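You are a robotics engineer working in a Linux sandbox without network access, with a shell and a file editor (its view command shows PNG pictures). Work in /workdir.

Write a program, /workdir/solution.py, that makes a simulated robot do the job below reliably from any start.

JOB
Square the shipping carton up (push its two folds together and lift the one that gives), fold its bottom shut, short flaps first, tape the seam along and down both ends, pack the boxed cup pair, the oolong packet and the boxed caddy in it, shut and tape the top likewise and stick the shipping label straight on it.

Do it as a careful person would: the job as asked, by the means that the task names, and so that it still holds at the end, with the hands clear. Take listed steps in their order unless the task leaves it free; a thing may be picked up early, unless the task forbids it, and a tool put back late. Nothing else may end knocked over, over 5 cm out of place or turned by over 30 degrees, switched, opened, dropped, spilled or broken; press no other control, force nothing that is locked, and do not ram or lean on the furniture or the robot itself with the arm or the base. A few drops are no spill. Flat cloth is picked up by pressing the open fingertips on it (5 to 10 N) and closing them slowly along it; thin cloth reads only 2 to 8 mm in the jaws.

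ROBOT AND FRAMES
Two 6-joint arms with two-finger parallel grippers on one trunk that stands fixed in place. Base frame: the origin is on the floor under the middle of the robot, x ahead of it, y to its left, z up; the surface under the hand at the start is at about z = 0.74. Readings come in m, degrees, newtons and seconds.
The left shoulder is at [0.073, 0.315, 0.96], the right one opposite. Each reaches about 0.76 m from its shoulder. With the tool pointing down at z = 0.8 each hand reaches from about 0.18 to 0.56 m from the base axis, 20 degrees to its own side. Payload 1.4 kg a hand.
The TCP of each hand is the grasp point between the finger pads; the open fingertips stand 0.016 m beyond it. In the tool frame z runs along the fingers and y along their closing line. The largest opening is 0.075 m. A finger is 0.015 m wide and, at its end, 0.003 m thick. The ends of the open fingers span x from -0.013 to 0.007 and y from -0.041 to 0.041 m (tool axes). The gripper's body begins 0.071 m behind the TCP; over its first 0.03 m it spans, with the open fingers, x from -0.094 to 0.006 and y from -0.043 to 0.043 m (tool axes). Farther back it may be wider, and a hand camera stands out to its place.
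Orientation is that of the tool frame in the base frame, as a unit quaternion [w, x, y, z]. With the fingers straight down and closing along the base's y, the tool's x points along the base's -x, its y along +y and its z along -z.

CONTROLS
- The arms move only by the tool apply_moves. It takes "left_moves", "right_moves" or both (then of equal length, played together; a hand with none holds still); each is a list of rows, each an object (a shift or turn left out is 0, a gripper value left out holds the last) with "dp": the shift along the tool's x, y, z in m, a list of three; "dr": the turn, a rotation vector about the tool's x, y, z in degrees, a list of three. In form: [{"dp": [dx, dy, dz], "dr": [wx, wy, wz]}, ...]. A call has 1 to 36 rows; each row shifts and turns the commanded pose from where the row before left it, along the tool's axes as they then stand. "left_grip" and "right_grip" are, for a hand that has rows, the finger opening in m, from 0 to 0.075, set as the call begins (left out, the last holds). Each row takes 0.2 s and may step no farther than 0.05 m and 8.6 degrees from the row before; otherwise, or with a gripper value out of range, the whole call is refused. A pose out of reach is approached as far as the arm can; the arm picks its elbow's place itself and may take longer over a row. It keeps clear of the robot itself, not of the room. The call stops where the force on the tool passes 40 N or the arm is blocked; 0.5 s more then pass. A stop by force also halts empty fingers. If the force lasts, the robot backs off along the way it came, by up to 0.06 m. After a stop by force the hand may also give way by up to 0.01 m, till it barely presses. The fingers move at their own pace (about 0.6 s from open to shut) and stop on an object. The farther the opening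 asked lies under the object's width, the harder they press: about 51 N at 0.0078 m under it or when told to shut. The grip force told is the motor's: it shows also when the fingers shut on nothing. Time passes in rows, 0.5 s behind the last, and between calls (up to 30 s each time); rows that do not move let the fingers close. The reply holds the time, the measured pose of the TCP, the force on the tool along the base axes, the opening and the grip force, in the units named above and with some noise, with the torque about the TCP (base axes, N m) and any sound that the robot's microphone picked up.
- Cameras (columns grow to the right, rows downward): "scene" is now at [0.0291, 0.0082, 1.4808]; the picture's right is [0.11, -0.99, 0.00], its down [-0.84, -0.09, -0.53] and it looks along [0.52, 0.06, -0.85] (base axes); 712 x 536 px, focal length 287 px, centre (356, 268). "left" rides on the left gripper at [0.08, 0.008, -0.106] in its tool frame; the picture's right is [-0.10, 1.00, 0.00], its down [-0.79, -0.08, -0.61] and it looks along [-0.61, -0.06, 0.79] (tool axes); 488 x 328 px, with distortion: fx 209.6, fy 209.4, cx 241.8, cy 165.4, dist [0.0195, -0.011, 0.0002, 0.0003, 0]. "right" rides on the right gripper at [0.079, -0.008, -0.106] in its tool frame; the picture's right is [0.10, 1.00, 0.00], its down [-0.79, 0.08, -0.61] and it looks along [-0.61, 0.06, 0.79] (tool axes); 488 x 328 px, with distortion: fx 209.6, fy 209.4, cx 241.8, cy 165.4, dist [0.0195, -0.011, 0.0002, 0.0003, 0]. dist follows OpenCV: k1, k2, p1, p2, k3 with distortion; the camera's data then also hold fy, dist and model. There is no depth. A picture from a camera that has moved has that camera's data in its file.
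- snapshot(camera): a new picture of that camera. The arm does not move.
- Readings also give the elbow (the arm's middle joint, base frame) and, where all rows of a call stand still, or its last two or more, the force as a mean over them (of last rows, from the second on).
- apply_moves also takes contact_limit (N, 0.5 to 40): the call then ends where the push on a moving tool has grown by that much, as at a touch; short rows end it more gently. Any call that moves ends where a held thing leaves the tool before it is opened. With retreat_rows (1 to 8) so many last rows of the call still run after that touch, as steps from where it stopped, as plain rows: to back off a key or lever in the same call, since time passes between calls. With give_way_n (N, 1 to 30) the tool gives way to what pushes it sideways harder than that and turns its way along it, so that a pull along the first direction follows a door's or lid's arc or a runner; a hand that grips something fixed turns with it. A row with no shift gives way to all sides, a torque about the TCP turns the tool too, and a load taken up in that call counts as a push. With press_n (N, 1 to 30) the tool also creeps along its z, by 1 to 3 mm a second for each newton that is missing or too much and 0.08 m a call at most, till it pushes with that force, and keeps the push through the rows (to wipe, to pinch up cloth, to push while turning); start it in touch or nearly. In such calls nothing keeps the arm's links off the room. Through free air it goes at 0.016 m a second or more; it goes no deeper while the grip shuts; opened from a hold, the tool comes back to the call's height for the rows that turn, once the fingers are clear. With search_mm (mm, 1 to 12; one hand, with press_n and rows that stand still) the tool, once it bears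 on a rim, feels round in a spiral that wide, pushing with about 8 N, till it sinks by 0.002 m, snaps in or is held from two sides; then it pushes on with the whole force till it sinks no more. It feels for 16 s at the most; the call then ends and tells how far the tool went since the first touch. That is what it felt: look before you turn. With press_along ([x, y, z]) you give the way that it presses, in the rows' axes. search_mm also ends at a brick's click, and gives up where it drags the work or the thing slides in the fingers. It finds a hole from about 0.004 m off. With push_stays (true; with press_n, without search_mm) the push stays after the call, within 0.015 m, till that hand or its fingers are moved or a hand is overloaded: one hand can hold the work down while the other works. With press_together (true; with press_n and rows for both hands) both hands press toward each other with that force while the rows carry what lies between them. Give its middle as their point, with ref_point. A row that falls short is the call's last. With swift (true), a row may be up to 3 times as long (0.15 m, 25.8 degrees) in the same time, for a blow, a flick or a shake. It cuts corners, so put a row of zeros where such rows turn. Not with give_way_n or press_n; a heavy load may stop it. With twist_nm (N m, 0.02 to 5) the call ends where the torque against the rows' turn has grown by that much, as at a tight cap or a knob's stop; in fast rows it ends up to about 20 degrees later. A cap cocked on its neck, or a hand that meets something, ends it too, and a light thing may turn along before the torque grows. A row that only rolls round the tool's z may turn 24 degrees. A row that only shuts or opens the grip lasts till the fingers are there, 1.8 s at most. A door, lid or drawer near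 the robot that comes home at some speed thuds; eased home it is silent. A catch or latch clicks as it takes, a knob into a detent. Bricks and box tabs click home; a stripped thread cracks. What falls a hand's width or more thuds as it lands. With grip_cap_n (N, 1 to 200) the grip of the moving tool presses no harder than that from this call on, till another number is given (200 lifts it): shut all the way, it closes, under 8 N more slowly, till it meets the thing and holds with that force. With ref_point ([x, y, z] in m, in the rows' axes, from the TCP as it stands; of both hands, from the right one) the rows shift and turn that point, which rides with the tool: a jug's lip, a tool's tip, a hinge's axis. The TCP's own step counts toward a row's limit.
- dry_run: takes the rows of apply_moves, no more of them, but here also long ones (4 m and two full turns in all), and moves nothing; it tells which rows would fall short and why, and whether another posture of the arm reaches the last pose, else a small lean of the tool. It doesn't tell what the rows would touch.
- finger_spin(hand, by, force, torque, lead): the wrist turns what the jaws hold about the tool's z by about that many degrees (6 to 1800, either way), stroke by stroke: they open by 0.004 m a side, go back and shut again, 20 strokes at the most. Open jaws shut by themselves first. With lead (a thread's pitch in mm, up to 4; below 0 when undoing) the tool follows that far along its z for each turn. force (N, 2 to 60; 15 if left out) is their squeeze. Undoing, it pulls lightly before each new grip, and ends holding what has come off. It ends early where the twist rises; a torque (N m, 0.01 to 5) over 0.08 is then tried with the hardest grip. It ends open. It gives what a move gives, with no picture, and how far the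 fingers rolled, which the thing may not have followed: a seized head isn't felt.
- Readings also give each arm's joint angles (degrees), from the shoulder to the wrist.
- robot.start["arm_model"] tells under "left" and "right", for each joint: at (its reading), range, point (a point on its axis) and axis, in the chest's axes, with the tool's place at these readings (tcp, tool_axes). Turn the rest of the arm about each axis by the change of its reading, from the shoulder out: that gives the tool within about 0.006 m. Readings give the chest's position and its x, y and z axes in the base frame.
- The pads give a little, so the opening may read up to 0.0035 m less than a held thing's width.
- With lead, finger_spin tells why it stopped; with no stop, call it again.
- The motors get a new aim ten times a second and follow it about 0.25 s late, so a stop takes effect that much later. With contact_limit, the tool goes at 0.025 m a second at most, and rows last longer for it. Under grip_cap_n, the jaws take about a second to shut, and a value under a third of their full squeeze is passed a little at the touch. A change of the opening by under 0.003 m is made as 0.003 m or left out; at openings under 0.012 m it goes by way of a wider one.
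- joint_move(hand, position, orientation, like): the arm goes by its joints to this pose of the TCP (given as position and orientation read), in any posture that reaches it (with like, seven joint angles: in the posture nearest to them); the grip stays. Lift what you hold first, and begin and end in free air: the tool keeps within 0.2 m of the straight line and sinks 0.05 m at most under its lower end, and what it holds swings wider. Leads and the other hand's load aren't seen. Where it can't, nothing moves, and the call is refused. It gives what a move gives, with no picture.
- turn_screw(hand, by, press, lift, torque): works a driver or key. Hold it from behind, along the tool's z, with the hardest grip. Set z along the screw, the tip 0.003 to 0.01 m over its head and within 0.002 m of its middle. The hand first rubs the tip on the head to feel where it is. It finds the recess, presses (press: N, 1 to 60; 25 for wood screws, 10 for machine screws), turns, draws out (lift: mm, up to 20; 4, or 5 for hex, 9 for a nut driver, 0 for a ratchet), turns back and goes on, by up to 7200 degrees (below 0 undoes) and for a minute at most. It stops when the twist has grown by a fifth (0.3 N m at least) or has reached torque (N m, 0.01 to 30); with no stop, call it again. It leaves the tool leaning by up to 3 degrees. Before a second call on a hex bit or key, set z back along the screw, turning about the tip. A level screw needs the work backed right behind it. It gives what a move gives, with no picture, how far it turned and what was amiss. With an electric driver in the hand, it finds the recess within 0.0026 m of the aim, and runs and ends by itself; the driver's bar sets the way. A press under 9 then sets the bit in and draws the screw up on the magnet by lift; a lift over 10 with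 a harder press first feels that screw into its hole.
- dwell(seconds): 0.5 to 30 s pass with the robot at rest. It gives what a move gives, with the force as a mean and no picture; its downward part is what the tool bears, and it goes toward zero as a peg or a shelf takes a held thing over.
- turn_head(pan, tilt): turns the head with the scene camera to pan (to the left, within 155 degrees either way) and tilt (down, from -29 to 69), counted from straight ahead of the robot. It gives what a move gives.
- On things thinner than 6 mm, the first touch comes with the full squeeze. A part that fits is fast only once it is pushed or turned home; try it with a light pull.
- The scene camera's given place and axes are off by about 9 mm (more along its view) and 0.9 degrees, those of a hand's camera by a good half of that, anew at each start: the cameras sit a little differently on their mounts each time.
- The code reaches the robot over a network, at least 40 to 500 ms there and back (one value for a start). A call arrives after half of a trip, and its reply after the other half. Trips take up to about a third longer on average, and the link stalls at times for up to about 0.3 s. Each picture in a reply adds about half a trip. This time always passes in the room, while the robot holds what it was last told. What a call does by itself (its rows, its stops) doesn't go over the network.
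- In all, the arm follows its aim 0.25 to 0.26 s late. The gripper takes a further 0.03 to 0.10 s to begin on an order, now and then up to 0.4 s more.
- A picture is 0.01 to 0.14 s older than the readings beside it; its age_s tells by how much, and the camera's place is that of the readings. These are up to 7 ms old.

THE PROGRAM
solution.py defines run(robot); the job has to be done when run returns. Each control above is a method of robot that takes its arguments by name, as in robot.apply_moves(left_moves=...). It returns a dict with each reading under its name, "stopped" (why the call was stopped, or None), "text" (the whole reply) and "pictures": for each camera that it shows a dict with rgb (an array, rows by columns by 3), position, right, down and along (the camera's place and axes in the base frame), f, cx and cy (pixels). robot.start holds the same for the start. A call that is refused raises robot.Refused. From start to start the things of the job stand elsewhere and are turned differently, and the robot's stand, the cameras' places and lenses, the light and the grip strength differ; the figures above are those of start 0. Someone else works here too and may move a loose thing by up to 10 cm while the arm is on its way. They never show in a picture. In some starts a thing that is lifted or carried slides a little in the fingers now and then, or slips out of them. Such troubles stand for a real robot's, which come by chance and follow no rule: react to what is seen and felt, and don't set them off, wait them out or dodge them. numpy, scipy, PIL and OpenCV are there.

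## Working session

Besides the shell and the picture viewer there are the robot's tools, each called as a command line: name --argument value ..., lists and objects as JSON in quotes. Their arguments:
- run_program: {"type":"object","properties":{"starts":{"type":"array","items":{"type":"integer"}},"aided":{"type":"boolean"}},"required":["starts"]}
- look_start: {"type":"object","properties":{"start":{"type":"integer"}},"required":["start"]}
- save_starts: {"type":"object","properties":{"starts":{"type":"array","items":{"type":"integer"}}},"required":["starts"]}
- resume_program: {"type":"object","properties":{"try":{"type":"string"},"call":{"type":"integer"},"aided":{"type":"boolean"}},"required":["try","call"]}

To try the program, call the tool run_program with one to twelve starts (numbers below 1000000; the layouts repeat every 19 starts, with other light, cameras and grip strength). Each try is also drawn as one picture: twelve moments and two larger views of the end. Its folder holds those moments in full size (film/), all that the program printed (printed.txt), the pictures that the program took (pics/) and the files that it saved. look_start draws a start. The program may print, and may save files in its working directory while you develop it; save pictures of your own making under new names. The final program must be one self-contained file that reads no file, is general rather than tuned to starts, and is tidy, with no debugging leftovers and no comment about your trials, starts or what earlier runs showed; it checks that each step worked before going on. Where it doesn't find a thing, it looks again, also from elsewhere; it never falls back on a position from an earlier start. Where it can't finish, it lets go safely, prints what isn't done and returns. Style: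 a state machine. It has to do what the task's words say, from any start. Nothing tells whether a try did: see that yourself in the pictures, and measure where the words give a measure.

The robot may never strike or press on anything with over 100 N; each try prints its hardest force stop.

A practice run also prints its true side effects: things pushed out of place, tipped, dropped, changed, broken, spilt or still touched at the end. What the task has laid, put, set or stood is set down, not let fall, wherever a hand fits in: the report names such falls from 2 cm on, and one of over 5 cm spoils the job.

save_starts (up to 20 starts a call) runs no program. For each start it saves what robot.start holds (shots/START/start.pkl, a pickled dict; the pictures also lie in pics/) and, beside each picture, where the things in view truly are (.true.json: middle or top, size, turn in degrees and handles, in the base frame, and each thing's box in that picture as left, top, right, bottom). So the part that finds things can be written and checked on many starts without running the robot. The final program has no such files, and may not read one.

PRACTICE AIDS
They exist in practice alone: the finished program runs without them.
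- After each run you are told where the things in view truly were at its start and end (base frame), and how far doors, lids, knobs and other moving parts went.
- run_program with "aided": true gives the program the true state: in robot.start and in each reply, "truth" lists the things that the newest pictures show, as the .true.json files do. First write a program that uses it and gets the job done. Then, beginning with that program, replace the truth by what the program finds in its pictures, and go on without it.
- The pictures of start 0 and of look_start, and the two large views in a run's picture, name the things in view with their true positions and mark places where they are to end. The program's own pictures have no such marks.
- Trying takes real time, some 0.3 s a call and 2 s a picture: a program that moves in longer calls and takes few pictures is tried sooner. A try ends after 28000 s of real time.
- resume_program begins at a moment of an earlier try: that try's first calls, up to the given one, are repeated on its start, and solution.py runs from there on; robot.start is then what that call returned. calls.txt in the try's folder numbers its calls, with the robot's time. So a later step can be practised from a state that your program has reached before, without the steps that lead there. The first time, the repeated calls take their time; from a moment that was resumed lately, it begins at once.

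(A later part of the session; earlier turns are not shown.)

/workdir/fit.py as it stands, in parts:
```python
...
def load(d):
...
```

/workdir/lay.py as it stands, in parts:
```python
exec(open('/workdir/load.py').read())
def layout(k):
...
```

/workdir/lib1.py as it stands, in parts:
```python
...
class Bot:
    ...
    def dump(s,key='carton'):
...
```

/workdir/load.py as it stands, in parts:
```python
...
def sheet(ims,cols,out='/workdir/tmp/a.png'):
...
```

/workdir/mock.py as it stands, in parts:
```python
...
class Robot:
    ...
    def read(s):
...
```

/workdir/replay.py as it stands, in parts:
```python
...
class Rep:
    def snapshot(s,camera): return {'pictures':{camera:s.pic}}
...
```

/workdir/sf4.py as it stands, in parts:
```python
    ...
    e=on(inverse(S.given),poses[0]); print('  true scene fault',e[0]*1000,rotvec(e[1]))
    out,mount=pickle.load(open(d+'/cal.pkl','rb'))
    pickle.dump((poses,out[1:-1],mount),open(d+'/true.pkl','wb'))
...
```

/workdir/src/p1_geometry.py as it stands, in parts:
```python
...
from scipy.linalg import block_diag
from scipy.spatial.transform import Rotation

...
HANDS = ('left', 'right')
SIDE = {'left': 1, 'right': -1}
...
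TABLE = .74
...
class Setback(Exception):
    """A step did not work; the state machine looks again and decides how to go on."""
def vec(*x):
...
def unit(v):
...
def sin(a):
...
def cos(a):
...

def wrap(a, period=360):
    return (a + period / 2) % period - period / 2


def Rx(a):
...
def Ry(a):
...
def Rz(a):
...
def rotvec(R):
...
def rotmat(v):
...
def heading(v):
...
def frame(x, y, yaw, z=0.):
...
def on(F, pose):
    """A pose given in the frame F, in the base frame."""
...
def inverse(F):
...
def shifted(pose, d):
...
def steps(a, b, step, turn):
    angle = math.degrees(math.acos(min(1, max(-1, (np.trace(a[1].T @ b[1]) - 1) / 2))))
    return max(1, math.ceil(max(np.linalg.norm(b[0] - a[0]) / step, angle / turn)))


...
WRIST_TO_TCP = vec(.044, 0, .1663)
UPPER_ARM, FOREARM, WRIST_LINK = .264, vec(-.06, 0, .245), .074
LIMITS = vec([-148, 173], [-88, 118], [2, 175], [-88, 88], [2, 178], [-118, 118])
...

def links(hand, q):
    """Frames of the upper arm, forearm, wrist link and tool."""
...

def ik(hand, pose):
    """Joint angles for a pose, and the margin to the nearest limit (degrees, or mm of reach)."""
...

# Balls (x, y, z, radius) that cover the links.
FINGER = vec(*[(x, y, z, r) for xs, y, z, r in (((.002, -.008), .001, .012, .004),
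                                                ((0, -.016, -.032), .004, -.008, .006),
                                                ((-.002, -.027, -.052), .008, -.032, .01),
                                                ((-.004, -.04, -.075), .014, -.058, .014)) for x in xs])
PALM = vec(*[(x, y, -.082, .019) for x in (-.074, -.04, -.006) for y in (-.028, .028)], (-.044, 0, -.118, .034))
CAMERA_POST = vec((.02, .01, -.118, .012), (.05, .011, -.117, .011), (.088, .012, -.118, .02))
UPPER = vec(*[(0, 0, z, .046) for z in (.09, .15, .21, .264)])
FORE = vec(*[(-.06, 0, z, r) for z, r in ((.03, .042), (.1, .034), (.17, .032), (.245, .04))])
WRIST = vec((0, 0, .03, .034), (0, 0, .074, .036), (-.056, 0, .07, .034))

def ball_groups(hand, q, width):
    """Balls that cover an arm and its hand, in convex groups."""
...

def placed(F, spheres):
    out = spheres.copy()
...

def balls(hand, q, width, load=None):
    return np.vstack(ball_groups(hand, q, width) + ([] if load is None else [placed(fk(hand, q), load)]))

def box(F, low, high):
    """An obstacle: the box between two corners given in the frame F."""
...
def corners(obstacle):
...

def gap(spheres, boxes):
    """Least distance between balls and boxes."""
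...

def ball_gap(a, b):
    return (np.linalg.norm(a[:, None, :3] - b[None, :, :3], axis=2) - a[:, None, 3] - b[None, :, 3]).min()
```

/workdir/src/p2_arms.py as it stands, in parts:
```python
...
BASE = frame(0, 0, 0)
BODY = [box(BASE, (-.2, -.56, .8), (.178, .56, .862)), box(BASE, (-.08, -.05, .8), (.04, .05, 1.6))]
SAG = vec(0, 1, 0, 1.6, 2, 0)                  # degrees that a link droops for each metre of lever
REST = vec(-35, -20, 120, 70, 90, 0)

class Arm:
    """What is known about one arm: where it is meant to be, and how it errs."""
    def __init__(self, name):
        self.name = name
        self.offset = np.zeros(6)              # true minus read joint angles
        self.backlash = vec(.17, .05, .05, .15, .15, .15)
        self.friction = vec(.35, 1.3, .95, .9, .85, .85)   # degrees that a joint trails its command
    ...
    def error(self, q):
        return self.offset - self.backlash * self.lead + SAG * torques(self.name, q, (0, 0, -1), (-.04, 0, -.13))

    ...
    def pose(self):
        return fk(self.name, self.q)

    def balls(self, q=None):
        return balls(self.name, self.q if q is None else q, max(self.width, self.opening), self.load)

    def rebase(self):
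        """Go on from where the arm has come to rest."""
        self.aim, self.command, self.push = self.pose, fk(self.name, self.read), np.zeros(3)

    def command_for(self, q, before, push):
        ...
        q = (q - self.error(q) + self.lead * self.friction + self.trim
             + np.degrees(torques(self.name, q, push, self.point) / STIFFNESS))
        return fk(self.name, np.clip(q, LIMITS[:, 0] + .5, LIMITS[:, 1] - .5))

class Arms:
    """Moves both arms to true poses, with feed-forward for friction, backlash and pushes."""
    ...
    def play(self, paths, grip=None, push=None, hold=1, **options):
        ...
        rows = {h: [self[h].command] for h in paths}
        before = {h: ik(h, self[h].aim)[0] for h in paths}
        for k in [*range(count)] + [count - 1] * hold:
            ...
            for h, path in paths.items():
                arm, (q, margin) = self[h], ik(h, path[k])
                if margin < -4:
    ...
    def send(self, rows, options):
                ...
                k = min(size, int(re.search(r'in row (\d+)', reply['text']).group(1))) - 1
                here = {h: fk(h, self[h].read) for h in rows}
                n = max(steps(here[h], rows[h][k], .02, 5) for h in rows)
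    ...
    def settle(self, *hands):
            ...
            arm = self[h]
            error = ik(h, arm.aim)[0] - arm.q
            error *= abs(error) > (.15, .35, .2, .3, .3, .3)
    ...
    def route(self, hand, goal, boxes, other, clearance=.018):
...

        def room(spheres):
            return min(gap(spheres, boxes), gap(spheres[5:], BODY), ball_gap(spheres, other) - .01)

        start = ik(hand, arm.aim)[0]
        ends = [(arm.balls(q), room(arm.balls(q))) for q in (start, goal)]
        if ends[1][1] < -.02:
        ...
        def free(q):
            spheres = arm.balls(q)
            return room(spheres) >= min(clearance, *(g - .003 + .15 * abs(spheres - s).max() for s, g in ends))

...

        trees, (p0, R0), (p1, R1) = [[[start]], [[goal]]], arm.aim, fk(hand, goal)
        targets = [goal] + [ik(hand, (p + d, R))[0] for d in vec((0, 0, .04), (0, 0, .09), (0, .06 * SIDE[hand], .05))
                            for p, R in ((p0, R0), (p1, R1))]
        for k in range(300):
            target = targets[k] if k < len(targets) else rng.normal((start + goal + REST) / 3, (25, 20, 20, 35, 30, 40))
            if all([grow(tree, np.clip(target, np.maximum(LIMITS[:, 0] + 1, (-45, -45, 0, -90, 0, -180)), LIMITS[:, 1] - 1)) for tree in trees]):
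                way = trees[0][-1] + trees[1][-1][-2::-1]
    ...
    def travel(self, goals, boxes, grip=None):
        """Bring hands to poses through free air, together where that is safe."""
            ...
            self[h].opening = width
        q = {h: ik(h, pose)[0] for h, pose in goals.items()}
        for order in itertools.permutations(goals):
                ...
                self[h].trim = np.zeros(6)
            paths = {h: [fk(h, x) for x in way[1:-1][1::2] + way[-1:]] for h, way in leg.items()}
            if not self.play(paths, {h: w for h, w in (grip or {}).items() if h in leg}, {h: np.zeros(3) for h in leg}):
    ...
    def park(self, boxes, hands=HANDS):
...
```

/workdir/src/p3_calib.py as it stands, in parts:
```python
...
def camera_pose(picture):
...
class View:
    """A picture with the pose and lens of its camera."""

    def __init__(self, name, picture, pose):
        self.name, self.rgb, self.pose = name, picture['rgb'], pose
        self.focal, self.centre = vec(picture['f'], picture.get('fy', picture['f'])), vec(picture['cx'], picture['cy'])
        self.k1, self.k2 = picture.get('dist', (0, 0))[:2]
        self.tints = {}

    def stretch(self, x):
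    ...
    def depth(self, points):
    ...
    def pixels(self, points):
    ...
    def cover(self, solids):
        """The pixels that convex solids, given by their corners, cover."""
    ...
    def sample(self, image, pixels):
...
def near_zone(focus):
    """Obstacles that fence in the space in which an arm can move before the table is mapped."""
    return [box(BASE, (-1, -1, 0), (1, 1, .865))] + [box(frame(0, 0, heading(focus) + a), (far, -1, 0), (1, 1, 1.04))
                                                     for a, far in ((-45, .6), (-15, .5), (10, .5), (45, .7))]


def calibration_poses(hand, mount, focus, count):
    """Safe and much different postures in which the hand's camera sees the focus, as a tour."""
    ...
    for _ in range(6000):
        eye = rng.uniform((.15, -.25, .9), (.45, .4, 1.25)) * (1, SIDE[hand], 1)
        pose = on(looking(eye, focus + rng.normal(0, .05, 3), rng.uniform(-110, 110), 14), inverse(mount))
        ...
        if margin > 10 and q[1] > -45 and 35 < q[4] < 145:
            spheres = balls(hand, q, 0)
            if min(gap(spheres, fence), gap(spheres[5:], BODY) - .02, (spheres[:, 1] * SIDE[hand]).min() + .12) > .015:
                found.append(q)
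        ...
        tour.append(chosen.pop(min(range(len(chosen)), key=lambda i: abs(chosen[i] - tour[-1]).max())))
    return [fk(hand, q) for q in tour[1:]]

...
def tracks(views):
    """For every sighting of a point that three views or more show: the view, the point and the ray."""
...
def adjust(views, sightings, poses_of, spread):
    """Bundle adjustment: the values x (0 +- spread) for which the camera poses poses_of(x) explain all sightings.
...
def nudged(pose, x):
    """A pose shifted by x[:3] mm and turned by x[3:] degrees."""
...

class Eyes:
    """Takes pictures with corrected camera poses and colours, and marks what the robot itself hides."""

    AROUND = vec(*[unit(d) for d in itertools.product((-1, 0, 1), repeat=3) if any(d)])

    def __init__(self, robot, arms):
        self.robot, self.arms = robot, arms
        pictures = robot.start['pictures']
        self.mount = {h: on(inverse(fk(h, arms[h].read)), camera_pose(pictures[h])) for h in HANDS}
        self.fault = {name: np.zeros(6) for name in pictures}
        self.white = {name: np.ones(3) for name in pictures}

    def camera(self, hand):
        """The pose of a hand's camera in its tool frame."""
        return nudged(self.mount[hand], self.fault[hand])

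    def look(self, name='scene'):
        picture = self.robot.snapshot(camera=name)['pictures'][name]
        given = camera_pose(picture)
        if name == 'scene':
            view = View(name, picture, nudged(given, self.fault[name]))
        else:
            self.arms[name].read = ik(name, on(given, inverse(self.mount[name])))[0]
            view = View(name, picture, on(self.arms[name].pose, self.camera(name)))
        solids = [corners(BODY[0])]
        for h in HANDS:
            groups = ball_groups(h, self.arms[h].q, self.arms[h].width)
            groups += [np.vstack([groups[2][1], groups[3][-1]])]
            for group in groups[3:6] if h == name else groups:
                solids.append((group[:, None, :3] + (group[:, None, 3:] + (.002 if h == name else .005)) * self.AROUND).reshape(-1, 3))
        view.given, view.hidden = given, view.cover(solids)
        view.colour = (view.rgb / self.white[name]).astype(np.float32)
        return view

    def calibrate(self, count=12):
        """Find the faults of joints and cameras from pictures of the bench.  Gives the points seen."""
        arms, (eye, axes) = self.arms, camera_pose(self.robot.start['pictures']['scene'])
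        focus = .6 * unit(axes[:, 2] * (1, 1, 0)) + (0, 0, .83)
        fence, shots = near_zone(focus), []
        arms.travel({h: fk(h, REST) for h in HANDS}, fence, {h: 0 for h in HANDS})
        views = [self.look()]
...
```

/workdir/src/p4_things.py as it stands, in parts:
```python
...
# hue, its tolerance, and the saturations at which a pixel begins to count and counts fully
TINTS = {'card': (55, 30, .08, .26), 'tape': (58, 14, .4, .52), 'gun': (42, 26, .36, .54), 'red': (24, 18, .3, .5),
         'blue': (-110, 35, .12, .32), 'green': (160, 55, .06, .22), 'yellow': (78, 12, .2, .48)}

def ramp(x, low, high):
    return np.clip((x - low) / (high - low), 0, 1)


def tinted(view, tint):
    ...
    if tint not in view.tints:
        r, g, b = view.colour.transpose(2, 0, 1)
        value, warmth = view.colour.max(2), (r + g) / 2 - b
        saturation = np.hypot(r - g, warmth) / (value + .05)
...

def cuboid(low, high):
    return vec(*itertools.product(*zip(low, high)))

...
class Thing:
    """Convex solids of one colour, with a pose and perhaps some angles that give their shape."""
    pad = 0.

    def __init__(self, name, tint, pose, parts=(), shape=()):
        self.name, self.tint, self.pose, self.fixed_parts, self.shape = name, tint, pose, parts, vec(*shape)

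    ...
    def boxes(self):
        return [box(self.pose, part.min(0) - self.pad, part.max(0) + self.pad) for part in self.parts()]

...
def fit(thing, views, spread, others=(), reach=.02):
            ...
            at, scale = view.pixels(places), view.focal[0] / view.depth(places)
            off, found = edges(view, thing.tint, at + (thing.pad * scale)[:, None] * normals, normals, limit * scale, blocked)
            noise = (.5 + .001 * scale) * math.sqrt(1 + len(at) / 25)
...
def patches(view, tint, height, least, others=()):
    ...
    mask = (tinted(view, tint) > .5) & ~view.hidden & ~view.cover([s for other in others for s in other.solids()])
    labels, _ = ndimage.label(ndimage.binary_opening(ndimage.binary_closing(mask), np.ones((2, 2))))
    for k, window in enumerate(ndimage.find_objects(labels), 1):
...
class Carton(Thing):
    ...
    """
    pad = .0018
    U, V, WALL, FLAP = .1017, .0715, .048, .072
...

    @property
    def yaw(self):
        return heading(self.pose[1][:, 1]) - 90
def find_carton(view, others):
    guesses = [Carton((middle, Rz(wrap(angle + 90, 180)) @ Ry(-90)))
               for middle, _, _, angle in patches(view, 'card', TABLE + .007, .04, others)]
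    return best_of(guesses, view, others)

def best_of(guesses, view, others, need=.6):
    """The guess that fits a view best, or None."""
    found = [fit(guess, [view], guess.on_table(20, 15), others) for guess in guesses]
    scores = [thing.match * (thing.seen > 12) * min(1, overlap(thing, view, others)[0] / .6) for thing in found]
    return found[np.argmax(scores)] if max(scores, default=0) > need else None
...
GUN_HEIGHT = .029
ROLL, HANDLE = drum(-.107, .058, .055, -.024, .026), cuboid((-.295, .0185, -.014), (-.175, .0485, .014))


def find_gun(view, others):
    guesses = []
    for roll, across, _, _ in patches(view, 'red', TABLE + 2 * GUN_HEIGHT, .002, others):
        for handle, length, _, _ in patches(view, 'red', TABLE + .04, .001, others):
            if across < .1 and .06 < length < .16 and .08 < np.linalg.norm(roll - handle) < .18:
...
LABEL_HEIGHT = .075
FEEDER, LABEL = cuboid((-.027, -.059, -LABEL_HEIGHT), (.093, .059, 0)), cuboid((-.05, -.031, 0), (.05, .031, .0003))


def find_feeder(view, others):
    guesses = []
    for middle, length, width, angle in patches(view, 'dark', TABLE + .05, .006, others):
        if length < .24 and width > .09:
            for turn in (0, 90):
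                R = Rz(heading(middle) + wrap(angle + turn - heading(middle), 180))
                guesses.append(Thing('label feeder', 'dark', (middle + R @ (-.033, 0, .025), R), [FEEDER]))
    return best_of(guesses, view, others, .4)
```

```bash
cd /workdir; python3 - <<'E'
s=open('src/p1_geometry.py').read()
a=s.index('def links(hand, q):'); b=s.index('# Balls (x, y, z, radius)'); c=s.index('def ball_groups'); d=s.index('def placed'); e=s.index('def balls(hand'); f=s.index('def box(F')
chain='''class Chain:
    """The links and joints of one arm."""

    def __init__(self, hand):
        self.side, self.base = SIDE[hand], frame(.06, .3 * SIDE[hand], 0, .96)

    def links(self, q):
        """Frames of the upper arm, forearm, wrist link and tool."""
        s = self.side
        R1 = self.base[1] @ Rz(-s * q[0])
        p1, R2 = self.base[0] + .02 * R1[:, 0], R1 @ Ry(q[1])
        p2, R3 = p1 + UPPER_ARM * R2[:, 2], R2 @ Ry(q[2])
        p3, R4 = p2 + R3 @ FOREARM, R3 @ Ry(q[3])
        R = R4 @ Rx(-s * q[4]) @ Ry(q[5]) @ Rx(90 * s)
        return (p1, R2), (p2, R3), (p3, R4), (p3 + WRIST_LINK * R4[:, 2] + R @ WRIST_TO_TCP, R)

    def fk(self, q):
        return self.links(q)[3]

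    def ik(self, pose):
        """Joint angles for a pose, and the margin to the nearest limit (degrees, or mm of reach)."""
        s, (p, R) = self.side, on(inverse(self.base), pose)
        w = p - R @ WRIST_TO_TCP
        azimuth = heading(w)
        M = Rz(-azimuth) @ R @ Rx(-90 * s)
        pitch = (heading((-s * M[2, 1], -s * M[0, 1])) + 60) % 360 - 60
        r, z = math.hypot(w[0], w[1]) - .02 - WRIST_LINK * sin(pitch), w[2] - WRIST_LINK * cos(pitch)
        a, b, d = UPPER_ARM, math.hypot(*FOREARM), math.hypot(r, z)
        bend = acos((d * d - a * a - b * b) / (2 * a * b))
        q2 = heading((z, r)) - heading((a + b * cos(bend), b * sin(bend)))
        q3 = bend + heading((FOREARM[2], -FOREARM[0]))
        q = vec(-s * azimuth, q2, q3, pitch - q2 - q3, acos(M[1, 1]), heading((s * M[1, 2], -s * M[1, 0])))
        return q, min((q - self.limits[:, 0]).min(), (self.limits[:, 1] - q).min(), (a + b - d) * 1000)

    def torques(self, q, force, point):
        """Joint torques of a force at a point of the tool."""
        upper, fore, wrist, tool = self.links(q)
        s, centre = self.side, wrist[0] + WRIST_LINK * wrist[1][:, 2]
        axes = vec(-s * self.base[1][:, 2], upper[1][:, 1], fore[1][:, 1], wrist[1][:, 1], -s * wrist[1][:, 0],
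                   -s * tool[1][:, 2])
        places = vec(self.base[0], upper[0], fore[0], wrist[0], centre, centre)
        return (np.cross(tool[0] + tool[1] @ point - places, force) * axes).sum(1)

    def nearest(self, pose_of, units, need=6, span=8):
        """The pose nearest to pose_of(0, 0) that the arm reaches well."""
        best = None
        for i, j in sorted(itertools.product(range(-span, span + 1), repeat=2), key=lambda k: math.hypot(*k)):
            pose = pose_of(i * units[0], j * units[1])
            margin = self.ik(pose)[1]
            if margin >= need:
                return pose
            if best is None or margin > best[0]:
                best = margin, pose
        return best[1]

    def ball_groups(self, q, width):
        """Balls that cover the arm and its hand, in convex groups."""
        upper, fore, wrist, tool = self.links(q)
        finger = FINGER + (0, width / 2, 0, 0)
        return [placed(F, b) for F, b in ((upper, UPPER), (fore, FORE), (wrist, WRIST), (tool, PALM), (tool, finger),
                                          (tool, finger * (1, -1, 1, 1)), (tool, CAMERA_POST * (1, self.side, 1, 1)))]


'''.replace("        self.side, self.base = SIDE[hand], frame(.06, .3 * SIDE[hand], 0, .96)\n","        self.side, self.base, self.limits = SIDE[hand], frame(.06, .3 * SIDE[hand], 0, .96), LIMITS\n")
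s=s[:a]+s[b:c]+chain+s[d:e]+s[f:]
s=s.replace('''def wrap(a, period''','''def acos(x):
    return math.degrees(math.acos(min(1, max(-1, x))))


def wrap(a, period''').replace("angle = math.degrees(math.acos(min(1, max(-1, (np.trace(a[1].T @ b[1]) - 1) / 2))))","angle = acos((np.trace(a[1].T @ b[1]) - 1) / 2)")
open('src/p1_geometry.py','w').write(s.rstrip()+'\n')

s=open('src/p2_arms.py').read()
R=[("SAG = vec(0, 1, 0, 1.6, 2, 0)                  #","SAG = vec(0, 1.3, .2, 3, 7, 0)                 #"),
("class Arm:","class Arm(Chain):"),
("        self.name = name\n        self.offset","        super().__init__(name)\n        self.name, self.nominal = name, Chain(name)\n        self.offset"),
("vec(.17, .05, .05, .15, .15, .15)","vec(.18, .03, .03, .02, .07, .03)"),
("SAG * torques(self.name, q,","SAG * self.torques(q,"),
("return fk(self.name, self.q)","return self.fk(self.q)"),
("        return balls(self.name, self.q if q is None else q, max(self.width, self.opening), self.load)",
 "        q = self.q if q is None else q\n        held = [] if self.load is None else [placed(self.fk(q), self.load)]\n        return np.vstack(self.ball_groups(q, max(self.width, self.opening)) + held)"),
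("self.pose, fk(self.name, self.read), np","self.pose, self.nominal.fk(self.read), np"),
("torques(self.name, q, push, self.point)","self.torques(q, push, self.point)"),
("return fk(self.name, np.clip(","return self.nominal.fk(np.clip("),
("ik(h, self[h].aim)[0] for","self[h].ik(self[h].aim)[0] for"),
("ik(h, path[k])","self[h].ik(path[k])"),
("fk(h, self[h].read)","self[h].nominal.fk(self[h].read)"),
("ik(h, arm.aim)[0]","arm.ik(arm.aim)[0]"),
("ik(hand, arm.aim)[0]","arm.ik(arm.aim)[0]"),
("fk(hand, goal)","arm.fk(goal)"),("ik(hand, (p + d, R))","arm.ik((p + d, R))"),
("ik(h, pose)[0] for h, pose in goals","self[h].ik(pose)[0] for h, pose in goals"),
("fk(h, x) for","self[h].fk(x) for"),("fk(h, REST)","self[h].fk(REST)"),
("np.maximum(LIMITS[:, 0] + 1, (-45, -45, 0, -90, 0, -180)), LIMITS[:, 1] - 1)) for tree in trees]):","low, arm.limits[:, 1] - 1)) for tree in trees]):"),
("        for k in range(300):","        low = np.maximum(arm.limits[:, 0] + 1, (-45, -45, 0, -90, 0, -180))\n        for k in range(300):"),
]
for a,b in R:
    assert a in s,a; s=s.replace(a,b)
open('src/p2_arms.py','w').write(s)

s=open('src/p3_calib.py').read()
R=[("def calibration_poses(hand, mount","def calibration_poses(arm, mount"),("(1, SIDE[hand], 1)","(1, arm.side, 1)"),("ik(hand, pose)","arm.ik(pose)"),
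("balls(hand, q, 0)","arm.balls(q)"),("spheres[:, 1] * SIDE[hand]","spheres[:, 1] * arm.side"),("[fk(hand, q) for","[arm.fk(q) for")]
for a,b in R:
    assert a in s,a; s=s.replace(a,b)
s=s[:s.index('class Eyes:')]+'''class Eyes:
    """Takes pictures with corrected camera poses and colours, and marks what the robot itself hides."""

    AROUND = vec(*[unit(d) for d in itertools.product((-1, 0, 1), repeat=3) if any(d)])

    def __init__(self, robot, arms):
        self.robot, self.arms = robot, arms
        pictures = robot.start['pictures']
        self.given = {h: on(inverse(arms[h].fk(arms[h].read)), camera_pose(pictures[h])) for h in HANDS}
        self.mount = dict(self.given)          # the pose of each hand's camera in its tool frame
        self.head = camera_pose(pictures['scene'])
        self.white = {name: np.ones(3) for name in pictures}

    def look(self, name='scene'):
        picture, arms = self.robot.snapshot(camera=name)['pictures'][name], self.arms
        if name in HANDS:
            arms[name].read = arms[name].nominal.ik(on(camera_pose(picture), inverse(self.given[name])))[0]
        view = View(name, picture, on(arms[name].pose, self.mount[name]) if name in HANDS else self.head, self.white[name])
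        solids = [corners(BODY[0])]
        for h in HANDS:
            groups = arms[h].ball_groups(arms[h].q, arms[h].width)
            groups += [np.vstack([groups[2][1], groups[3][-1]])]
            for group in groups[3:6] if h == name else groups:
                radii = group[:, None, 3:] + (.002 if h == name else .005)
                solids.append((group[:, None, :3] + radii * self.AROUND).reshape(-1, 3))
        view.hidden = view.cover(solids)
        return view

    def calibrate(self, count=12):
        """Find the faults of joints and cameras from pictures of the bench.  Gives the views and the points seen."""
        arms, focus = self.arms, .6 * unit(self.head[1][:, 2] * (1, 1, 0)) + (0, 0, .83)
        fence, shots = near_zone(focus), []
        arms.travel({h: arms[h].fk(REST) for h in HANDS}, fence, {h: 0 for h in HANDS})
        views = [self.look()]
        for h in HANDS:
            for pose in calibration_poses(arms[h], self.mount[h], focus, count):
                with contextlib.suppress(Setback):
                    arms.travel({h: pose}, fence)
                    views.append(self.look(h))
                    shots.append((h, arms[h].q, arms[h].lead.copy()))
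            arms.park(fence, [h])
        return views, self.solve(views, shots)

    def solve(self, views, shots):
        def poses_of(x):
            fault, chance = dict(zip(HANDS, x[6:48].reshape(2, 21))), x[48:].reshape(-1, 6)
            return [nudged(self.head, x)] + [
                shifted(on(self.arms[h].fk(q + fault[h][:6] - fault[h][6:12] * lead + extra),
                           nudged(self.mount[h], fault[h][12:18])), fault[h][18:] / 1000)
                for (h, q, lead), extra in zip(shots, chance)]

        # for each arm: joint offsets, backlash, the camera's mount and the shoulder's place
        arm_spread = (.7, .5, .5, 3, 3, 3, .05, .04, .04, .08, .08, .08, 3.5, 3.5, 4.5, .4, .4, .4, 10, 5, 4)
        spread = np.r_[9, 9, 11, 1, .8, .8, arm_spread * 2, (.08, .08, .08, .15, .15, .15) * len(shots)]
        sightings = tracks(views)
        if len(sightings[0]) < 300:
            raise Setback('the cameras see too little to calibrate by')
        x, points, off = adjust(views, sightings, poses_of, spread)
        if np.median(off) > .8:
            raise Setback('the calibration does not fit the pictures')
        for name in self.white:
            rgb = np.vstack([v.rgb[~v.hidden][::7] for v in views if v.name == name]).astype(float)
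            rgb = rgb[(rgb.min(1) > np.percentile(rgb.min(1), 55)) & (rgb.max(1) < 250)]
            self.white[name] = np.median(rgb / rgb[:, 1:2], axis=0) * np.median(rgb[:, 1])
        for view, pose in zip(views, poses_of(x)):
            view.pose, view.white = pose, self.white[view.name]
        self.head = views[0].pose
        for h, fault in zip(HANDS, x[6:48].reshape(2, 21)):
            arm, self.mount[h] = self.arms[h], nudged(self.mount[h], fault[12:18])
            arm.offset, arm.backlash = arm.offset + fault[:6], arm.backlash + fault[6:12]
            arm.base, arm.limits = shifted(arm.base, fault[18:] / 1000), LIMITS + arm.offset[:, None]
            arm.aim = arm.pose
        return points[np.bincount(sightings[1], off < 1) >= 4]

    def reframe(self, F, views):
        """Move everything that is known about the robot, and some views, by F."""
        self.head = on(F, self.head)
        for view in views:
            view.pose = on(F, view.pose)
        for h in HANDS:
            self.arms[h].base, self.arms[h].aim = on(F, self.arms[h].base), on(F, self.arms[h].aim)
'''
s=s.replace("def __init__(self, name, picture, pose):\n        self.name, self.rgb, self.pose = name, picture['rgb'], pose","def __init__(self, name, picture, pose, white):\n        self.name, self.rgb, self.pose, self.white = name, picture['rgb'], pose, white")
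s=s.replace("        self.tints = {}\n","        self.hidden, self.tints = None, {}\n")
open('src/p3_calib.py','w').write(s)
s=open('src/p4_things.py').read()
s=s.replace("""        r, g, b = view.colour.transpose(2, 0, 1)
        value, warmth = view.colour.max(2), (r + g) / 2 - b""","""        r, g, b = colour = (view.rgb / view.white).transpose(2, 0, 1)
        value, warmth = colour.max(0), (r + g) / 2 - b""")
open('src/p4_things.py','w').write(s)
E
cat > sf7.py <<'E'
exec(open('load.py').read())
class Par(Thing):
    def parts(s): return s.f(s.shape/1000)
def par(name,tint,pose,f,shape):
    t=Par(name,tint,pose,shape=shape); t.f=f; return t
def true_views(d):
    X,V,T=pickle.load(open(d+'/free.pkl','rb')); P=pickle.load(open(d+'/true.pkl','rb'))[0]; out=[]
    for v,p in zip(V,P):
        w=View.__new__(View); w.__dict__.update(v); w.tints={}; w.pose=p; w.white=(w.rgb.astype(float).sum((0,1))/w.colour.sum((0,1))); out.append(w)
    return out,T
if __name__=='__main__':
  for d in sys.argv[1:]:
    V,T=true_views(d); S=V[0]; print(d)
    G={n:find_good(n,S,[]) for n in GOODS}; c=T['red tape gun']; F=(vec(*c['centre'])+Rz(c['yaw'])@vec(.1415,-.0505,0),Rz(c['yaw']))
    g=par('g','gun',F,lambda s:[drum(s[7],s[8],s[0],-s[1],s[1]),cuboid((s[2],s[9]-s[4],s[5]),(s[3],s[9]+s[4],s[6]))],(53,25,-295,-170,10,-15,15,-107,60,33.5))
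    g=fit(g,V,vec(0,0,0,0,0,0,*[8]*10),[],.012); print('   gun',g.shape,g.match)
    c=T['shipping label']; p=vec(*c['centre']); 
    ff=par('f','dark',(p,Rz(c['yaw']+90)),lambda s:[cuboid((s[3],-s[1],-s[2]),(s[0],s[1],s[4]))],(90,59,75,-17,0)); ff=fit(ff,V,vec(0,0,0,0,0,0,10,10,5,10,5),[g],.012); print('   feeder',ff.shape,ff.match)
    c=T['shipping carton']; psi=c['yaw']+90; p=vec(*c['centre'])+Rz(psi)@vec(0,-.07,0.0045)
    cc=par('c','card',(p,Rz(psi)),lambda s:[cuboid((-s[0],-s[1],-.004),(s[0],s[1],.004)),cuboid((-.048,-s[2],-.004),(.048,s[2],.004))],(120,170,172))
    D=[v.depth(p) for v in V]
    for lo,hi in((0,.35),(.35,.5),(.5,2)):
        W=[v for v,x in zip(V,D) if lo<x<hi]; c=fit(cc,W,vec(3,3,0,0,0,1,5,5,5),[g,*G.values()],.01); print('   carton',lo,len(W),c.shape,c.match)
    for n,t in G.items():
        b=par(n,t.tint,t.pose,lambda s,z=vec(*GOODS[n][1])/2:[cuboid(-z-s,z+s)],(0,)); print('  ',n,[np.round(fit(b,W,vec(5,5,0,0,0,5,3),[o for o in G.values() if o is not t],.008).shape[0],1) for W in([v for v in V[1:] if v.depth(t.pose[0])<.35],[v for v in V[1:] if v.depth(t.pose[0])>.35],V[:1])])
E
python3 sf7.py runs/061_start13 runs/061_start4 runs/061_start8 runs/007_start2 runs/007_start17
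```

```text
runs/061_start13
   gun [  51.717   25.076 -295.009 -166.312    7.83   -14.507   15.536 -103.783   61.215   33.357] 0.7648401826484018
   feeder [110.659  60.452  76.47  -16.485  -5.883] 0.6927175843694494
   carton 0 15 [116.773 166.221 171.054] 0.9741935483870968
   carton 0.35 13 [118.117 166.827 170.421] 0.9737582005623243
   carton 0.5 3 [117.506 167.503 169.983] 0.9956331877729258
   boxed cup pair [np.float64(-0.8), np.float64(-1.9), np.float64(-2.1)]
   oolong packet [np.float64(-1.1), np.float64(-1.6), np.float64(-1.5)]
   boxed caddy [np.float64(-0.8), np.float64(-1.3), np.float64(-1.4)]
runs/061_start4
   gun [  51.245   24.114 -293.077 -166.365    8.972  -13.945   13.694 -104.593   59.392   32.884] 0.8710550045085663
   feeder [ 90.766  59.326  75.442 -17.384   1.085] 0.7008928571428571
   carton 0 6 [118.352 165.547 169.403] 0.9674418604651163
   carton 0.35 17 [117.52  168.022 170.415] 0.9772591262716936
   carton 0.5 10 [117.765 167.983 170.115] 0.9887983706720977
   boxed cup pair [np.float64(-1.2), np.float64(-1.8), np.float64(-1.4)]
   oolong packet [np.float64(-1.1), np.float64(-1.5), np.float64(-1.1)]
   boxed caddy [np.float64(-0.5), np.float64(-1.6), np.float64(-0.9)]
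runs/061_start8
   gun [  51.627   24.87  -291.964 -165.129    8.667  -12.055   14.403 -102.945   59.506   32.059] 0.7376760563380281
   feeder [ 92.521  59.239  77.133 -17.001  -2.983] 0.7222222222222222
   carton 0 12 [117.605 167.294 170.68 ] 0.9671875
   carton 0.35 15 [118.283 167.423 170.693] 0.9882108183079057
   carton 0.5 6 [117.893 168.254 170.705] 0.9962546816479401
   boxed cup pair [np.float64(-0.9), np.float64(-1.1), np.float64(-0.9)]
   oolong packet [np.float64(-0.6), np.float64(-1.0), np.float64(-0.9)]
   boxed caddy [np.float64(-0.7), np.float64(-0.9), np.float64(-0.9)]
runs/007_start2
   gun [  52.174   23.807 -292.444 -165.943    8.809  -13.878   14.82  -103.921   58.433   33.326] 0.7677419354838709
   feeder [ 91.99   58.349  76.39  -16.793  -1.046] 0.6388384754990926
   carton 0 28 [118.767 166.211 169.618] 0.8105625717566016
   carton 0.35 0 [120. 170. 172.] 0.0
   carton 0.5 1 [117.239 167.402 169.816] 1.0
   boxed cup pair [np.float64(-1.0), np.float64(-1.0), np.float64(-0.8)]
   oolong packet [np.float64(-0.7), np.float64(-0.9), np.float64(-1.1)]
   boxed caddy [np.float64(-0.9), np.float64(-1.0), np.float64(-1.3)]
runs/007_start17
   gun [  52.635   23.619 -292.748 -165.908    8.846  -13.452   14.678 -103.91    58.921   33.19 ] 0.6282894736842105
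   feeder [ 91.014  59.089  75.522 -16.77   -1.375] 0.6689655172413793
   carton 0 28 [118.625 166.028 169.565] 0.7926685061095783
   carton 0.35 0 [120. 170. 172.] 0.0
   carton 0.5 1 [117.729 167.644 170.094] 1.0
   boxed cup pair [np.float64(-1.2), np.float64(-1.6), np.float64(-1.3)]
   oolong packet [np.float64(-1.1), np.float64(-1.5), np.float64(-1.3)]
   boxed caddy [np.float64(-1.0), np.float64(-1.5), np.float64(-1.2)]
```

```bash
cd /workdir; python3 - <<'E'
s=open('src/p4_things.py').read()
R=[("    pad = 0.\n\n    def __init__(self, name, tint","\n    def __init__(self, name, tint"),
("box(self.pose, part.min(0) - self.pad, part.max(0) + self.pad)","box(self.pose, part.min(0), part.max(0))"),
("at + (thing.pad * scale)[:, None] * normals, normals, limit * scale, blocked)","at - BLEED * scale[:, None] * normals, normals, limit * scale, blocked)"),
("\n\n\ndef ramp","\nBLEED = .001                                   # a colour ends so far inside a thing's outline\n\n\ndef ramp"),
("drum(-.107, .058, .055, -.024, .026), cuboid((-.295, .0185, -.014), (-.175, .0485, .014))","drum(-.104, .0595, .053, -.0255, .0255), cuboid((-.294, .023, -.0155), (-.165, .043, .0155))"),
("cuboid((-.027, -.059, -LABEL_HEIGHT), (.093, .059, 0))","cuboid((-.017, -.06, -LABEL_HEIGHT), (.092, .06, 0))"),
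("R @ (-.033, 0, .025)","R @ (-.037, 0, .025)"),
("""            for turn in (0, 90):
                R = Rz(heading(middle) + wrap(angle + turn - heading(middle), 180))
                guesses.append(Thing('label feeder', 'dark', (middle + R @ (-.037, 0, .025), R), [FEEDER]))
    return best_of(guesses, view, others, .4)""","""            guesses.append(Thing('label feeder', 'dark', (middle + Rz(yaw) @ (-.037, 0, .025), Rz(yaw)), [FEEDER]))
    return best_of(guesses, view, others, .4, lambda feeder: overlap(label_on(feeder), view)[0] > .5)


def label_on(feeder):
    return Thing('label', 'white', feeder.pose, [LABEL])"""),
("def find_feeder(view, others):","def find_feeder(view, others, yaw):"),
("for middle, length, width, angle in patches(view, 'dark'","for middle, length, width, _ in patches(view, 'dark'"),
("def best_of(guesses, view, others, need=.6):","def best_of(guesses, view, others, need=.55, test=None):"),
("    scores = [thing.match","    found = list(filter(test, found))\n    scores = [thing.match"),
("ndimage.binary_opening(ndimage.binary_closing(mask), np.ones((2, 2))))","ndimage.binary_opening(ndimage.binary_fill_holes(ndimage.binary_closing(mask)), np.ones((3, 3))))"),
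("'card': (55, 30, .08, .26)","'card': (55, 30, .06, .24)"),
]
for a,b in R:
    assert a in s,a; s=s.replace(a,b)
a=s.index('    pad = .0018'); b=s.index('    @property\n    def yaw')
s=s[:a]+'''    U, V, WALL, FLAP, BOARD = .1, .07, .048, .072, .0035

    def __init__(self, pose):
        super().__init__('carton', 'card', pose, shape=[2] + [0] * 8)

    def panels(self):
        """The frames of the walls and then the flaps (x outward, y along the hinge, z from it), and their half widths."""
        side = vec(sin(self.shape[0]), -cos(self.shape[0]), 0)
        walls = []
        for middle, along, half in (((0, self.U, 0), -side, self.V), ((0, -self.U, 0), side, self.V),
                                    (self.V * side, (0, 1, 0), self.U), (-self.V * side, (0, -1, 0), self.U)):
            R = Rz(heading(along) - 90)
            walls.append(((middle + R[:, 0] * self.BOARD / 2, R), half))
        return walls + [(on(F, (vec(0, 0, end * (self.WALL - self.BOARD * (half == self.V))), Rx(90 - 90 * end) @ Ry(-bend))),
                         half - .0015) for end, bends in zip((1, -1), self.shape[1:].reshape(2, 4))
                        for (F, half), bend in zip(walls, bends)]

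    def extents(self):
        t = self.BOARD / 2
        return [(F, (-t, -half, -self.WALL * (k < 4)), (t, half, self.WALL if k < 4 else self.FLAP))
                for k, (F, half) in enumerate(self.panels())]

    def parts(self):
        plates = [F[0] + cuboid(low, high) @ F[1].T for F, low, high in self.extents()]
        return [np.vstack(plates[:4])] + plates[4:]

    def boxes(self):
        return [box(on(self.pose, F), low, high) for F, low, high in self.extents()]

'''+s[b:]
s=s.replace("TABLE + .007, .04, others","TABLE + .006, .04, others")
s=s.replace("    return vec(*itertools.product(*zip(low, high)))","    return np.where(OCTANTS, high, low)")
s=s.replace("def cuboid(low, high):","OCTANTS = np.array(list(itertools.product((False, True), repeat=3)))\n\n\ndef cuboid(low, high):")
open('src/p4_things.py','w').write(s)

s=open('src/p1_geometry.py').read()
a=s.index('def gap(spheres, boxes):'); b=s.index('def ball_gap')
s=s[:a]+'''class Room:
    """Obstacles: boxes, and perhaps a function that gives the distance of points from further ones."""

    def __init__(self, boxes, field=None):
        self.boxes, self.field = boxes, field
        self.centres, self.axes, self.halves = (np.array(x) for x in zip(*boxes))

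    def __add__(self, boxes):
        return Room(self.boxes + boxes, self.field)

    def gap(self, spheres):
        """The least distance of balls from the obstacles."""
        d = np.abs((spheres[None, :, :3] - self.centres[:, None]) @ self.axes) - self.halves[:, None]
        d = (np.sqrt((np.maximum(d, 0) ** 2).sum(2)) + np.minimum(d.max(2), 0)).min(0)
        return ((np.minimum(d, self.field(spheres[:, :3])) if self.field else d) - spheres[:, 3]).min()


'''+s[b:]
open('src/p1_geometry.py','w').write(s)
s=open('src/p2_arms.py').read()
R=[("BODY = [box(BASE, (-.2, -.56, .8), (.178, .56, .862)), box(BASE, (-.08, -.05, .8), (.04, .05, 1.6))]","PLATE = box(BASE, (-.2, -.56, .8), (.178, .56, .862))\nBODY = Room([PLATE, box(BASE, (-.08, -.05, .8), (.04, .05, 1.6))])"),
("""        def room(spheres):
            return min(gap(spheres, boxes), gap(spheres[5:], BODY),""","""        def space(spheres):
            return min(room.gap(spheres), BODY.gap(spheres[5:]),"""),
("room(arm.balls(q))","space(arm.balls(q))"),("return room(spheres) >=","return space(spheres) >="),("boxes","room")]
for a,b in R:
    assert a in s,a; s=s.replace(a,b)
open('src/p2_arms.py','w').write(s)
s=open('src/p3_calib.py').read()
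R=[("""    return [box(BASE, (-1, -1, 0), (1, 1, .865))] + [box(frame(0, 0, heading(focus) + a), (far, -1, 0), (1, 1, 1.04))
                                                     for a, far in ((-45, .6), (-15, .5), (10, .5), (45, .7))]""",
"""    return Room([box(BASE, (-1, -1, 0), (1, 1, .865))]) + [box(frame(0, 0, heading(focus) + a), (far, -1, 0), (1, 1, 1.04))
                                                           for a, far in ((-45, .6), (-15, .5), (10, .5), (45, .7))]"""),
("gap(spheres, fence), gap(spheres[5:], BODY)","fence.gap(spheres), BODY.gap(spheres[5:])"),("corners(BODY[0])","corners(PLATE)")]
for a,b in R:
    assert a in s,a; s=s.replace(a,b)
open('src/p3_calib.py','w').write(s)
E
cat > src/p5_bench.py <<'E'

# ---------------------------------------------------------------- the map of the bench

CELL, MAP_CORNER, MAP_SIZE = .005, vec(-.2, -1), (240, 400)
CLUTTER_TOP = TABLE + .075


def cells(points):
    return tuple(np.clip(np.round((points[..., :2] - MAP_CORNER) / CELL).astype(int), 0, np.subtract(MAP_SIZE, 1)).T)


def boards(points):
    """Boxes round the upright boards (the leaflets) among points."""
    points = points[(points[:, 2] > CLUTTER_TOP + .015) & (points[:, 2] < 1.1)]
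    _, groups = connected_components(np.linalg.norm(points[:, None, :2] - points[:, :2], axis=2) < .07)
    for group in (points[groups == k] for k in np.flatnonzero(np.bincount(groups) >= 10)):
        for limit in (.03, .012, .006):
            middle = group.mean(0)
            normal = np.linalg.svd(group - middle, full_matrices=False)[2][2]
            group = group[abs((group - middle) @ normal) <= max(limit, np.median(abs((group - middle) @ normal)))]
        normal *= np.sign(normal[:2] @ middle[:2])
        R = Rz(heading(normal)) @ Ry(-math.degrees(math.asin(normal[2])))
        if R[2, 2] > .8:
            along, up = (group - middle) @ R[:, 1], (vec(TABLE, 1.04) - middle[2]) / R[2, 2]
            yield box((middle, R), (-.003, along.min() - .025, up[0]), (.05, along.max() + .025, up[1]))


class Bench:
    """The table, what stands fast on it, and the things of the job."""

    def __init__(self, eyes, views, points):
        self.things, self.yaw, scene = {}, 0, views[0]
        self.find_table(scene)
        for name in ('tape gun', *GOODS, 'carton', 'label feeder'):
            found = (self.search(name, view) for view in views)
            self.things[name] = next(filter(None, found), None)
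            if self.things[name] is None:
                raise Setback(f'the {name} is nowhere to be seen')
        F = self.levelling(views)
        eyes.reframe(F, views)
        for name, thing in self.things.items():
            self.things[name] = fit(thing, views, thing.on_table(20, 15), self.others(name), .015)
        self.find_table(scene)
        self.find_clutter(scene)
        wall = self.things['label feeder'].pose[0], Rz(self.yaw)
        self.fixed = [box(BASE, (-1, -1, 0), (1, 1, TABLE)), box(wall, (.1, -2, -1), (.3, 2, 1)),
                      *boards(F[0] + points @ F[1].T)]

    def others(self, *names):
        """The things that may hide the named ones."""
        return [thing for name, thing in self.things.items()
                if thing and name not in names and not (name == 'carton' and thing.shape[0] < 10)]

    def search(self, name, view):
        others = self.others(name)
        if name in GOODS:
            return find_good(name, view, others)
        if name == 'label feeder':
            return find_feeder(view, others, self.yaw)
        return (find_carton if name == 'carton' else find_gun)(view, others)

    def levelling(self, views):
        """The change of frame that puts the things' feet on a level table."""
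        rows, errors = [], []
        for name, thing in self.things.items():
            found = fit(thing, views, np.r_[20, 20, 20, thing.on_table(0, 15)[3:]], self.others(name))
            x, y, z = np.vstack(found.solids()).mean(0)
            weight = found.match * (.3 if name == 'label feeder' else 1)
            rows.append(weight * vec(1, y, .45 - x))
            errors.append(weight * (thing.pose[0][2] - found.pose[0][2]))
        rows = np.array(rows)
        lift, *turn = np.linalg.solve(rows.T @ rows + np.diag((.002, .002, .002)), rows.T @ errors)
        R, pivot = rotmat(np.degrees((*turn, 0))), vec(.45, 0, TABLE)
        return pivot + (0, 0, lift) - R @ pivot, R

    @staticmethod
    def top_view(view, image):
        grid = np.dstack([*np.indices(MAP_SIZE) * CELL + MAP_CORNER[:, None, None], np.full(MAP_SIZE, TABLE)])
        return view.sample(image.astype(np.float32), view.pixels(grid))

    def find_table(self, scene):
        """How far inside the table's edge each cell of the map lies, and the way that the table faces."""
        white = self.top_view(scene, tinted(scene, 'white') * ~scene.hidden) > .5
        labels, _ = ndimage.label(ndimage.binary_opening(white, iterations=3))
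        hull = cv2.convexHull(np.argwhere(labels == np.bincount(labels[labels > 0]).argmax())[:, ::-1].astype(np.int32))
        table = cv2.fillConvexPoly(np.zeros(MAP_SIZE, np.uint8), hull, 1)
        self.inside = (ndimage.distance_transform_edt(table) - ndimage.distance_transform_edt(1 - table)) * CELL
        hull = cv2.approxPolyDP(hull, 2, True)[:, 0, ::-1] * CELL + MAP_CORNER
        a, b = max(zip(hull, np.roll(hull, 1, 0)), key=lambda e: np.linalg.norm(e[0] - e[1]) / np.linalg.norm(e[0] + e[1]) ** 2)
        self.yaw = wrap(heading(a - b) + 90, 180)

    def find_clutter(self, scene):
        """How far each cell of the map lies from things that are no part of the job."""
        grey = (scene.rgb / scene.white).mean(2).astype(np.float32)
        rough = cv2.morphologyEx(cv2.GaussianBlur(grey, (0, 0), .8), cv2.MORPH_GRADIENT, np.ones((3, 3))) > .13
        known = scene.cover([solid for thing in self.things.values() for solid in thing.solids()] + [corners(PLATE)]
                            + [self.things['tape gun'].pose[0] + GUN_HEAD @ self.things['tape gun'].pose[1].T])
        strange = (rough | (tinted(scene, 'white') < .6) | scene.hidden) & ~ndimage.binary_dilation(known, iterations=6)
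        wood = self.top_view(scene, (grey > .5) & (tinted(scene, 'card') > .5)) > .5
        clutter = (self.top_view(scene, strange) > .5) & ((self.inside > .015) | wood)
        clutter = ndimage.binary_opening(ndimage.binary_closing(clutter, iterations=2), iterations=1)
        self.free = ndimage.distance_transform_edt(~clutter) * CELL

    def clutter_distance(self, points):
        return np.hypot(self.free[cells(points)], np.maximum(points[:, 2] - CLUTTER_TOP, 0))

    def room(self, *without, **instead):
        """All obstacles, without some things."""
        things = [thing for name, thing in self.things.items() if thing and name not in without]
        return Room(self.fixed + [b for thing in things for b in thing.boxes()], self.clutter_distance)
E
python3 - <<'E'
s=open('/workdir/src/p1_geometry.py').read()
s=s.replace("from scipy.spatial.transform","from scipy.sparse.csgraph import connected_components\nfrom scipy.spatial.transform")
open('/workdir/src/p1_geometry.py','w').write(s)
s=open('/workdir/src/p4_things.py').read()
s=s.replace("\n\n\ndef find_gun","\nGUN_HEAD = cuboid((-.175, -.013, -.029), (.013, .05, .029))\n\n\ndef find_gun")
open('/workdir/src/p4_things.py','w').write(s)
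E
cat > replay.py <<'E'
exec(open('/workdir/load.py').read())
class Rep:
    def snapshot(s,camera): return {'pictures':{camera:s.pic}}
def replay(d,keep=lambda k:True):
    out,mount=pickle.load(open(d+'/cal.pkl','rb')); r=Rep(); r.start=pickle.load(open('/workdir/shots/%s/start.pkl'%d.split('start')[1],'rb'))
    A=Arms(r); E=Eyes(r,A); T={}
    def look(o):
        for h in HANDS: A[h].read=REST-A[h].error(REST); A[h].width=0; A[h].lead=np.zeros(6)
        if o['cam']!='scene': A[o['cam']].read=o['read']; A[o['cam']].lead=o['lead']
        r.pic=o['pic']; return E.look(o['cam'])
    V=[look(out[0])]; shots=[]
    for k,o in enumerate(out[1:-1]):
        if keep(k): V.append(look(o)); shots.append((o['cam'],A[o['cam']].q,o['lead']))
    X=E.solve(V,shots)
    for o in out[:-1]:
        for t in o.get('truth') or []: T[t['name']]=t
    return A,E,X,V,T
def true_pose(n,T):
    k={'carton':'shipping carton','tape gun':'red tape gun','label feeder':'shipping label'}.get(n,n)
    if k not in T: return None
    c=T[k]; p=vec(*c['centre']); y=c['yaw']
    if n=='carton': return p+Rz(y+90)@vec(0,-.07,.004),y+90
    if n=='tape gun': return p+Rz(y)@vec(.1415,-.0505,0),y
    return p,y+90*(n=='label feeder')
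def compare(B,T):
    for n,t in B.things.items():
        tp=true_pose(n,T)
        if tp: print('    %-14s'%n,np.round((t.pose[0]-tp[0])*1000,1),'%.1f'%wrap((t.yaw if n=='carton' else heading(t.pose[1][:,0]))-tp[1],90),'m%.2f n%d'%(t.match,t.seen))
def topmap(B,sc=2):
    im=np.dstack([np.where(B.inside>0,255,120)]*3).astype(np.uint8); im[B.free==0]=(0,0,160); im=cv2.resize(im,None,fx=sc,fy=sc,interpolation=0)
    for b in B.room().boxes[2:]:
        c=((corners(b)[:,:2]-MAP_CORNER)/CELL+.5)[:,::-1]*sc; cv2.polylines(im,[cv2.convexHull(c.astype(np.int32))],True,(0,150,0),1)
    return im[::-1,::-1][30*sc:-50*sc,50*sc:-60*sc].copy()
if __name__=='__main__':
    ims=[]
    for d in sys.argv[1:]:
        if not os.path.exists(d+'/solved.pkl'): pickle.dump(replay(d),open(d+'/solved.pkl','wb'))
        A,E,X,V,T=pickle.load(open(d+'/solved.pkl','rb')); t0=time.time(); B=Bench(E,V,X); print(d,round(time.time()-t0,1),B.yaw,len(B.fixed),[np.round((A[h].base[0]-A[h].nominal.base[0])*1000) for h in HANDS],rotvec(A['left'].base[1])); compare(B,T)
        ims+=[topmap(B)]
    sheet(ims,3)
E
python3 replay.py runs/061_start13 runs/061_start4 runs/061_start8 runs/007_start2 runs/007_start17
```

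```text
runs/061_start13 3.6 26.869813087499097 3 [array([ 2.,  2., -0.]), array([-20.,  -6.,  -0.])] [ 0.438 -0.712  0.   ]
    tape gun       [ 4.4 -1.4  0. ] 0.6 m0.78 n453
    boxed cup pair [ 2.4 -0.4  0. ] -0.2 m0.95 n345
    oolong packet  [ 1.7 -3.3  0. ] 0.3 m0.98 n366
    boxed caddy    [ 3.2 -2.1  0. ] 0.2 m0.98 n713
    carton         [ 3.8 -2.8  0. ] -0.1 m0.97 n3672
    label feeder   [ 3.1 -2.6  0. ] 0.7 m0.64 n579
runs/061_start4 4.4 0.3063916222707235 5 [array([-6., -1., -6.]), array([-16.,   2.,  -3.])] [-0.041 -1.639  0.   ]
    tape gun       [-9.4  2.2  0. ] -0.3 m0.86 n1106
    boxed cup pair [-9.5  2.9  0. ] 0.4 m0.97 n240
    oolong packet  [-9.4  3.6  0. ] 1.5 m0.96 n624
    boxed caddy    [-9.6  4.2  0. ] 3.4 m1.00 n194
    carton         [-9.6  3.3  0. ] -0.1 m0.98 n5169
    label feeder   [-9.3  4.6  0. ] 0.3 m0.70 n454
runs/061_start8 3.9 -0.3558698306218844 3 [array([-7.,  0.,  0.]), array([-6., -1., -1.])] [ 0.187 -0.838  0.   ]
    tape gun       [-4.9 -4.3  0. ] -0.1 m0.72 n1117
    boxed cup pair [ 0.8 -4.3  0. ] 0.0 m0.92 n334
    oolong packet  [-0.  -4.2  0. ] -0.3 m0.99 n689
    boxed caddy    [-0.3 -3.1  0. ] -0.5 m0.99 n295
    carton         [-2.1 -3.9  0. ] -0.1 m0.99 n4468
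    label feeder   [-6.4 -6.1  0. ] 0.2 m0.72 n532Traceback (most recent call last):
  File "/workdir/replay.py", line 38, in <module>
    A,E,X,V,T=pickle.load(open(d+'/solved.pkl','rb')); t0=time.time(); B=Bench(E,V,X); print(d,round(time.time()-t0,1),B.yaw,len(B.fixed),[np.round((A[h].base[0]-A[h].nominal.base[0])*1000) for h in HANDS],rotvec(A['left'].base[1])); compare(B,T)
                                                                         ~~~~~^^^^^^^
  File "/workdir/src/p5_bench.py", line 38, in __init__
    raise Setback(f'the {name} is nowhere to be seen')
Setback: the label feeder is nowhere to be seen
```

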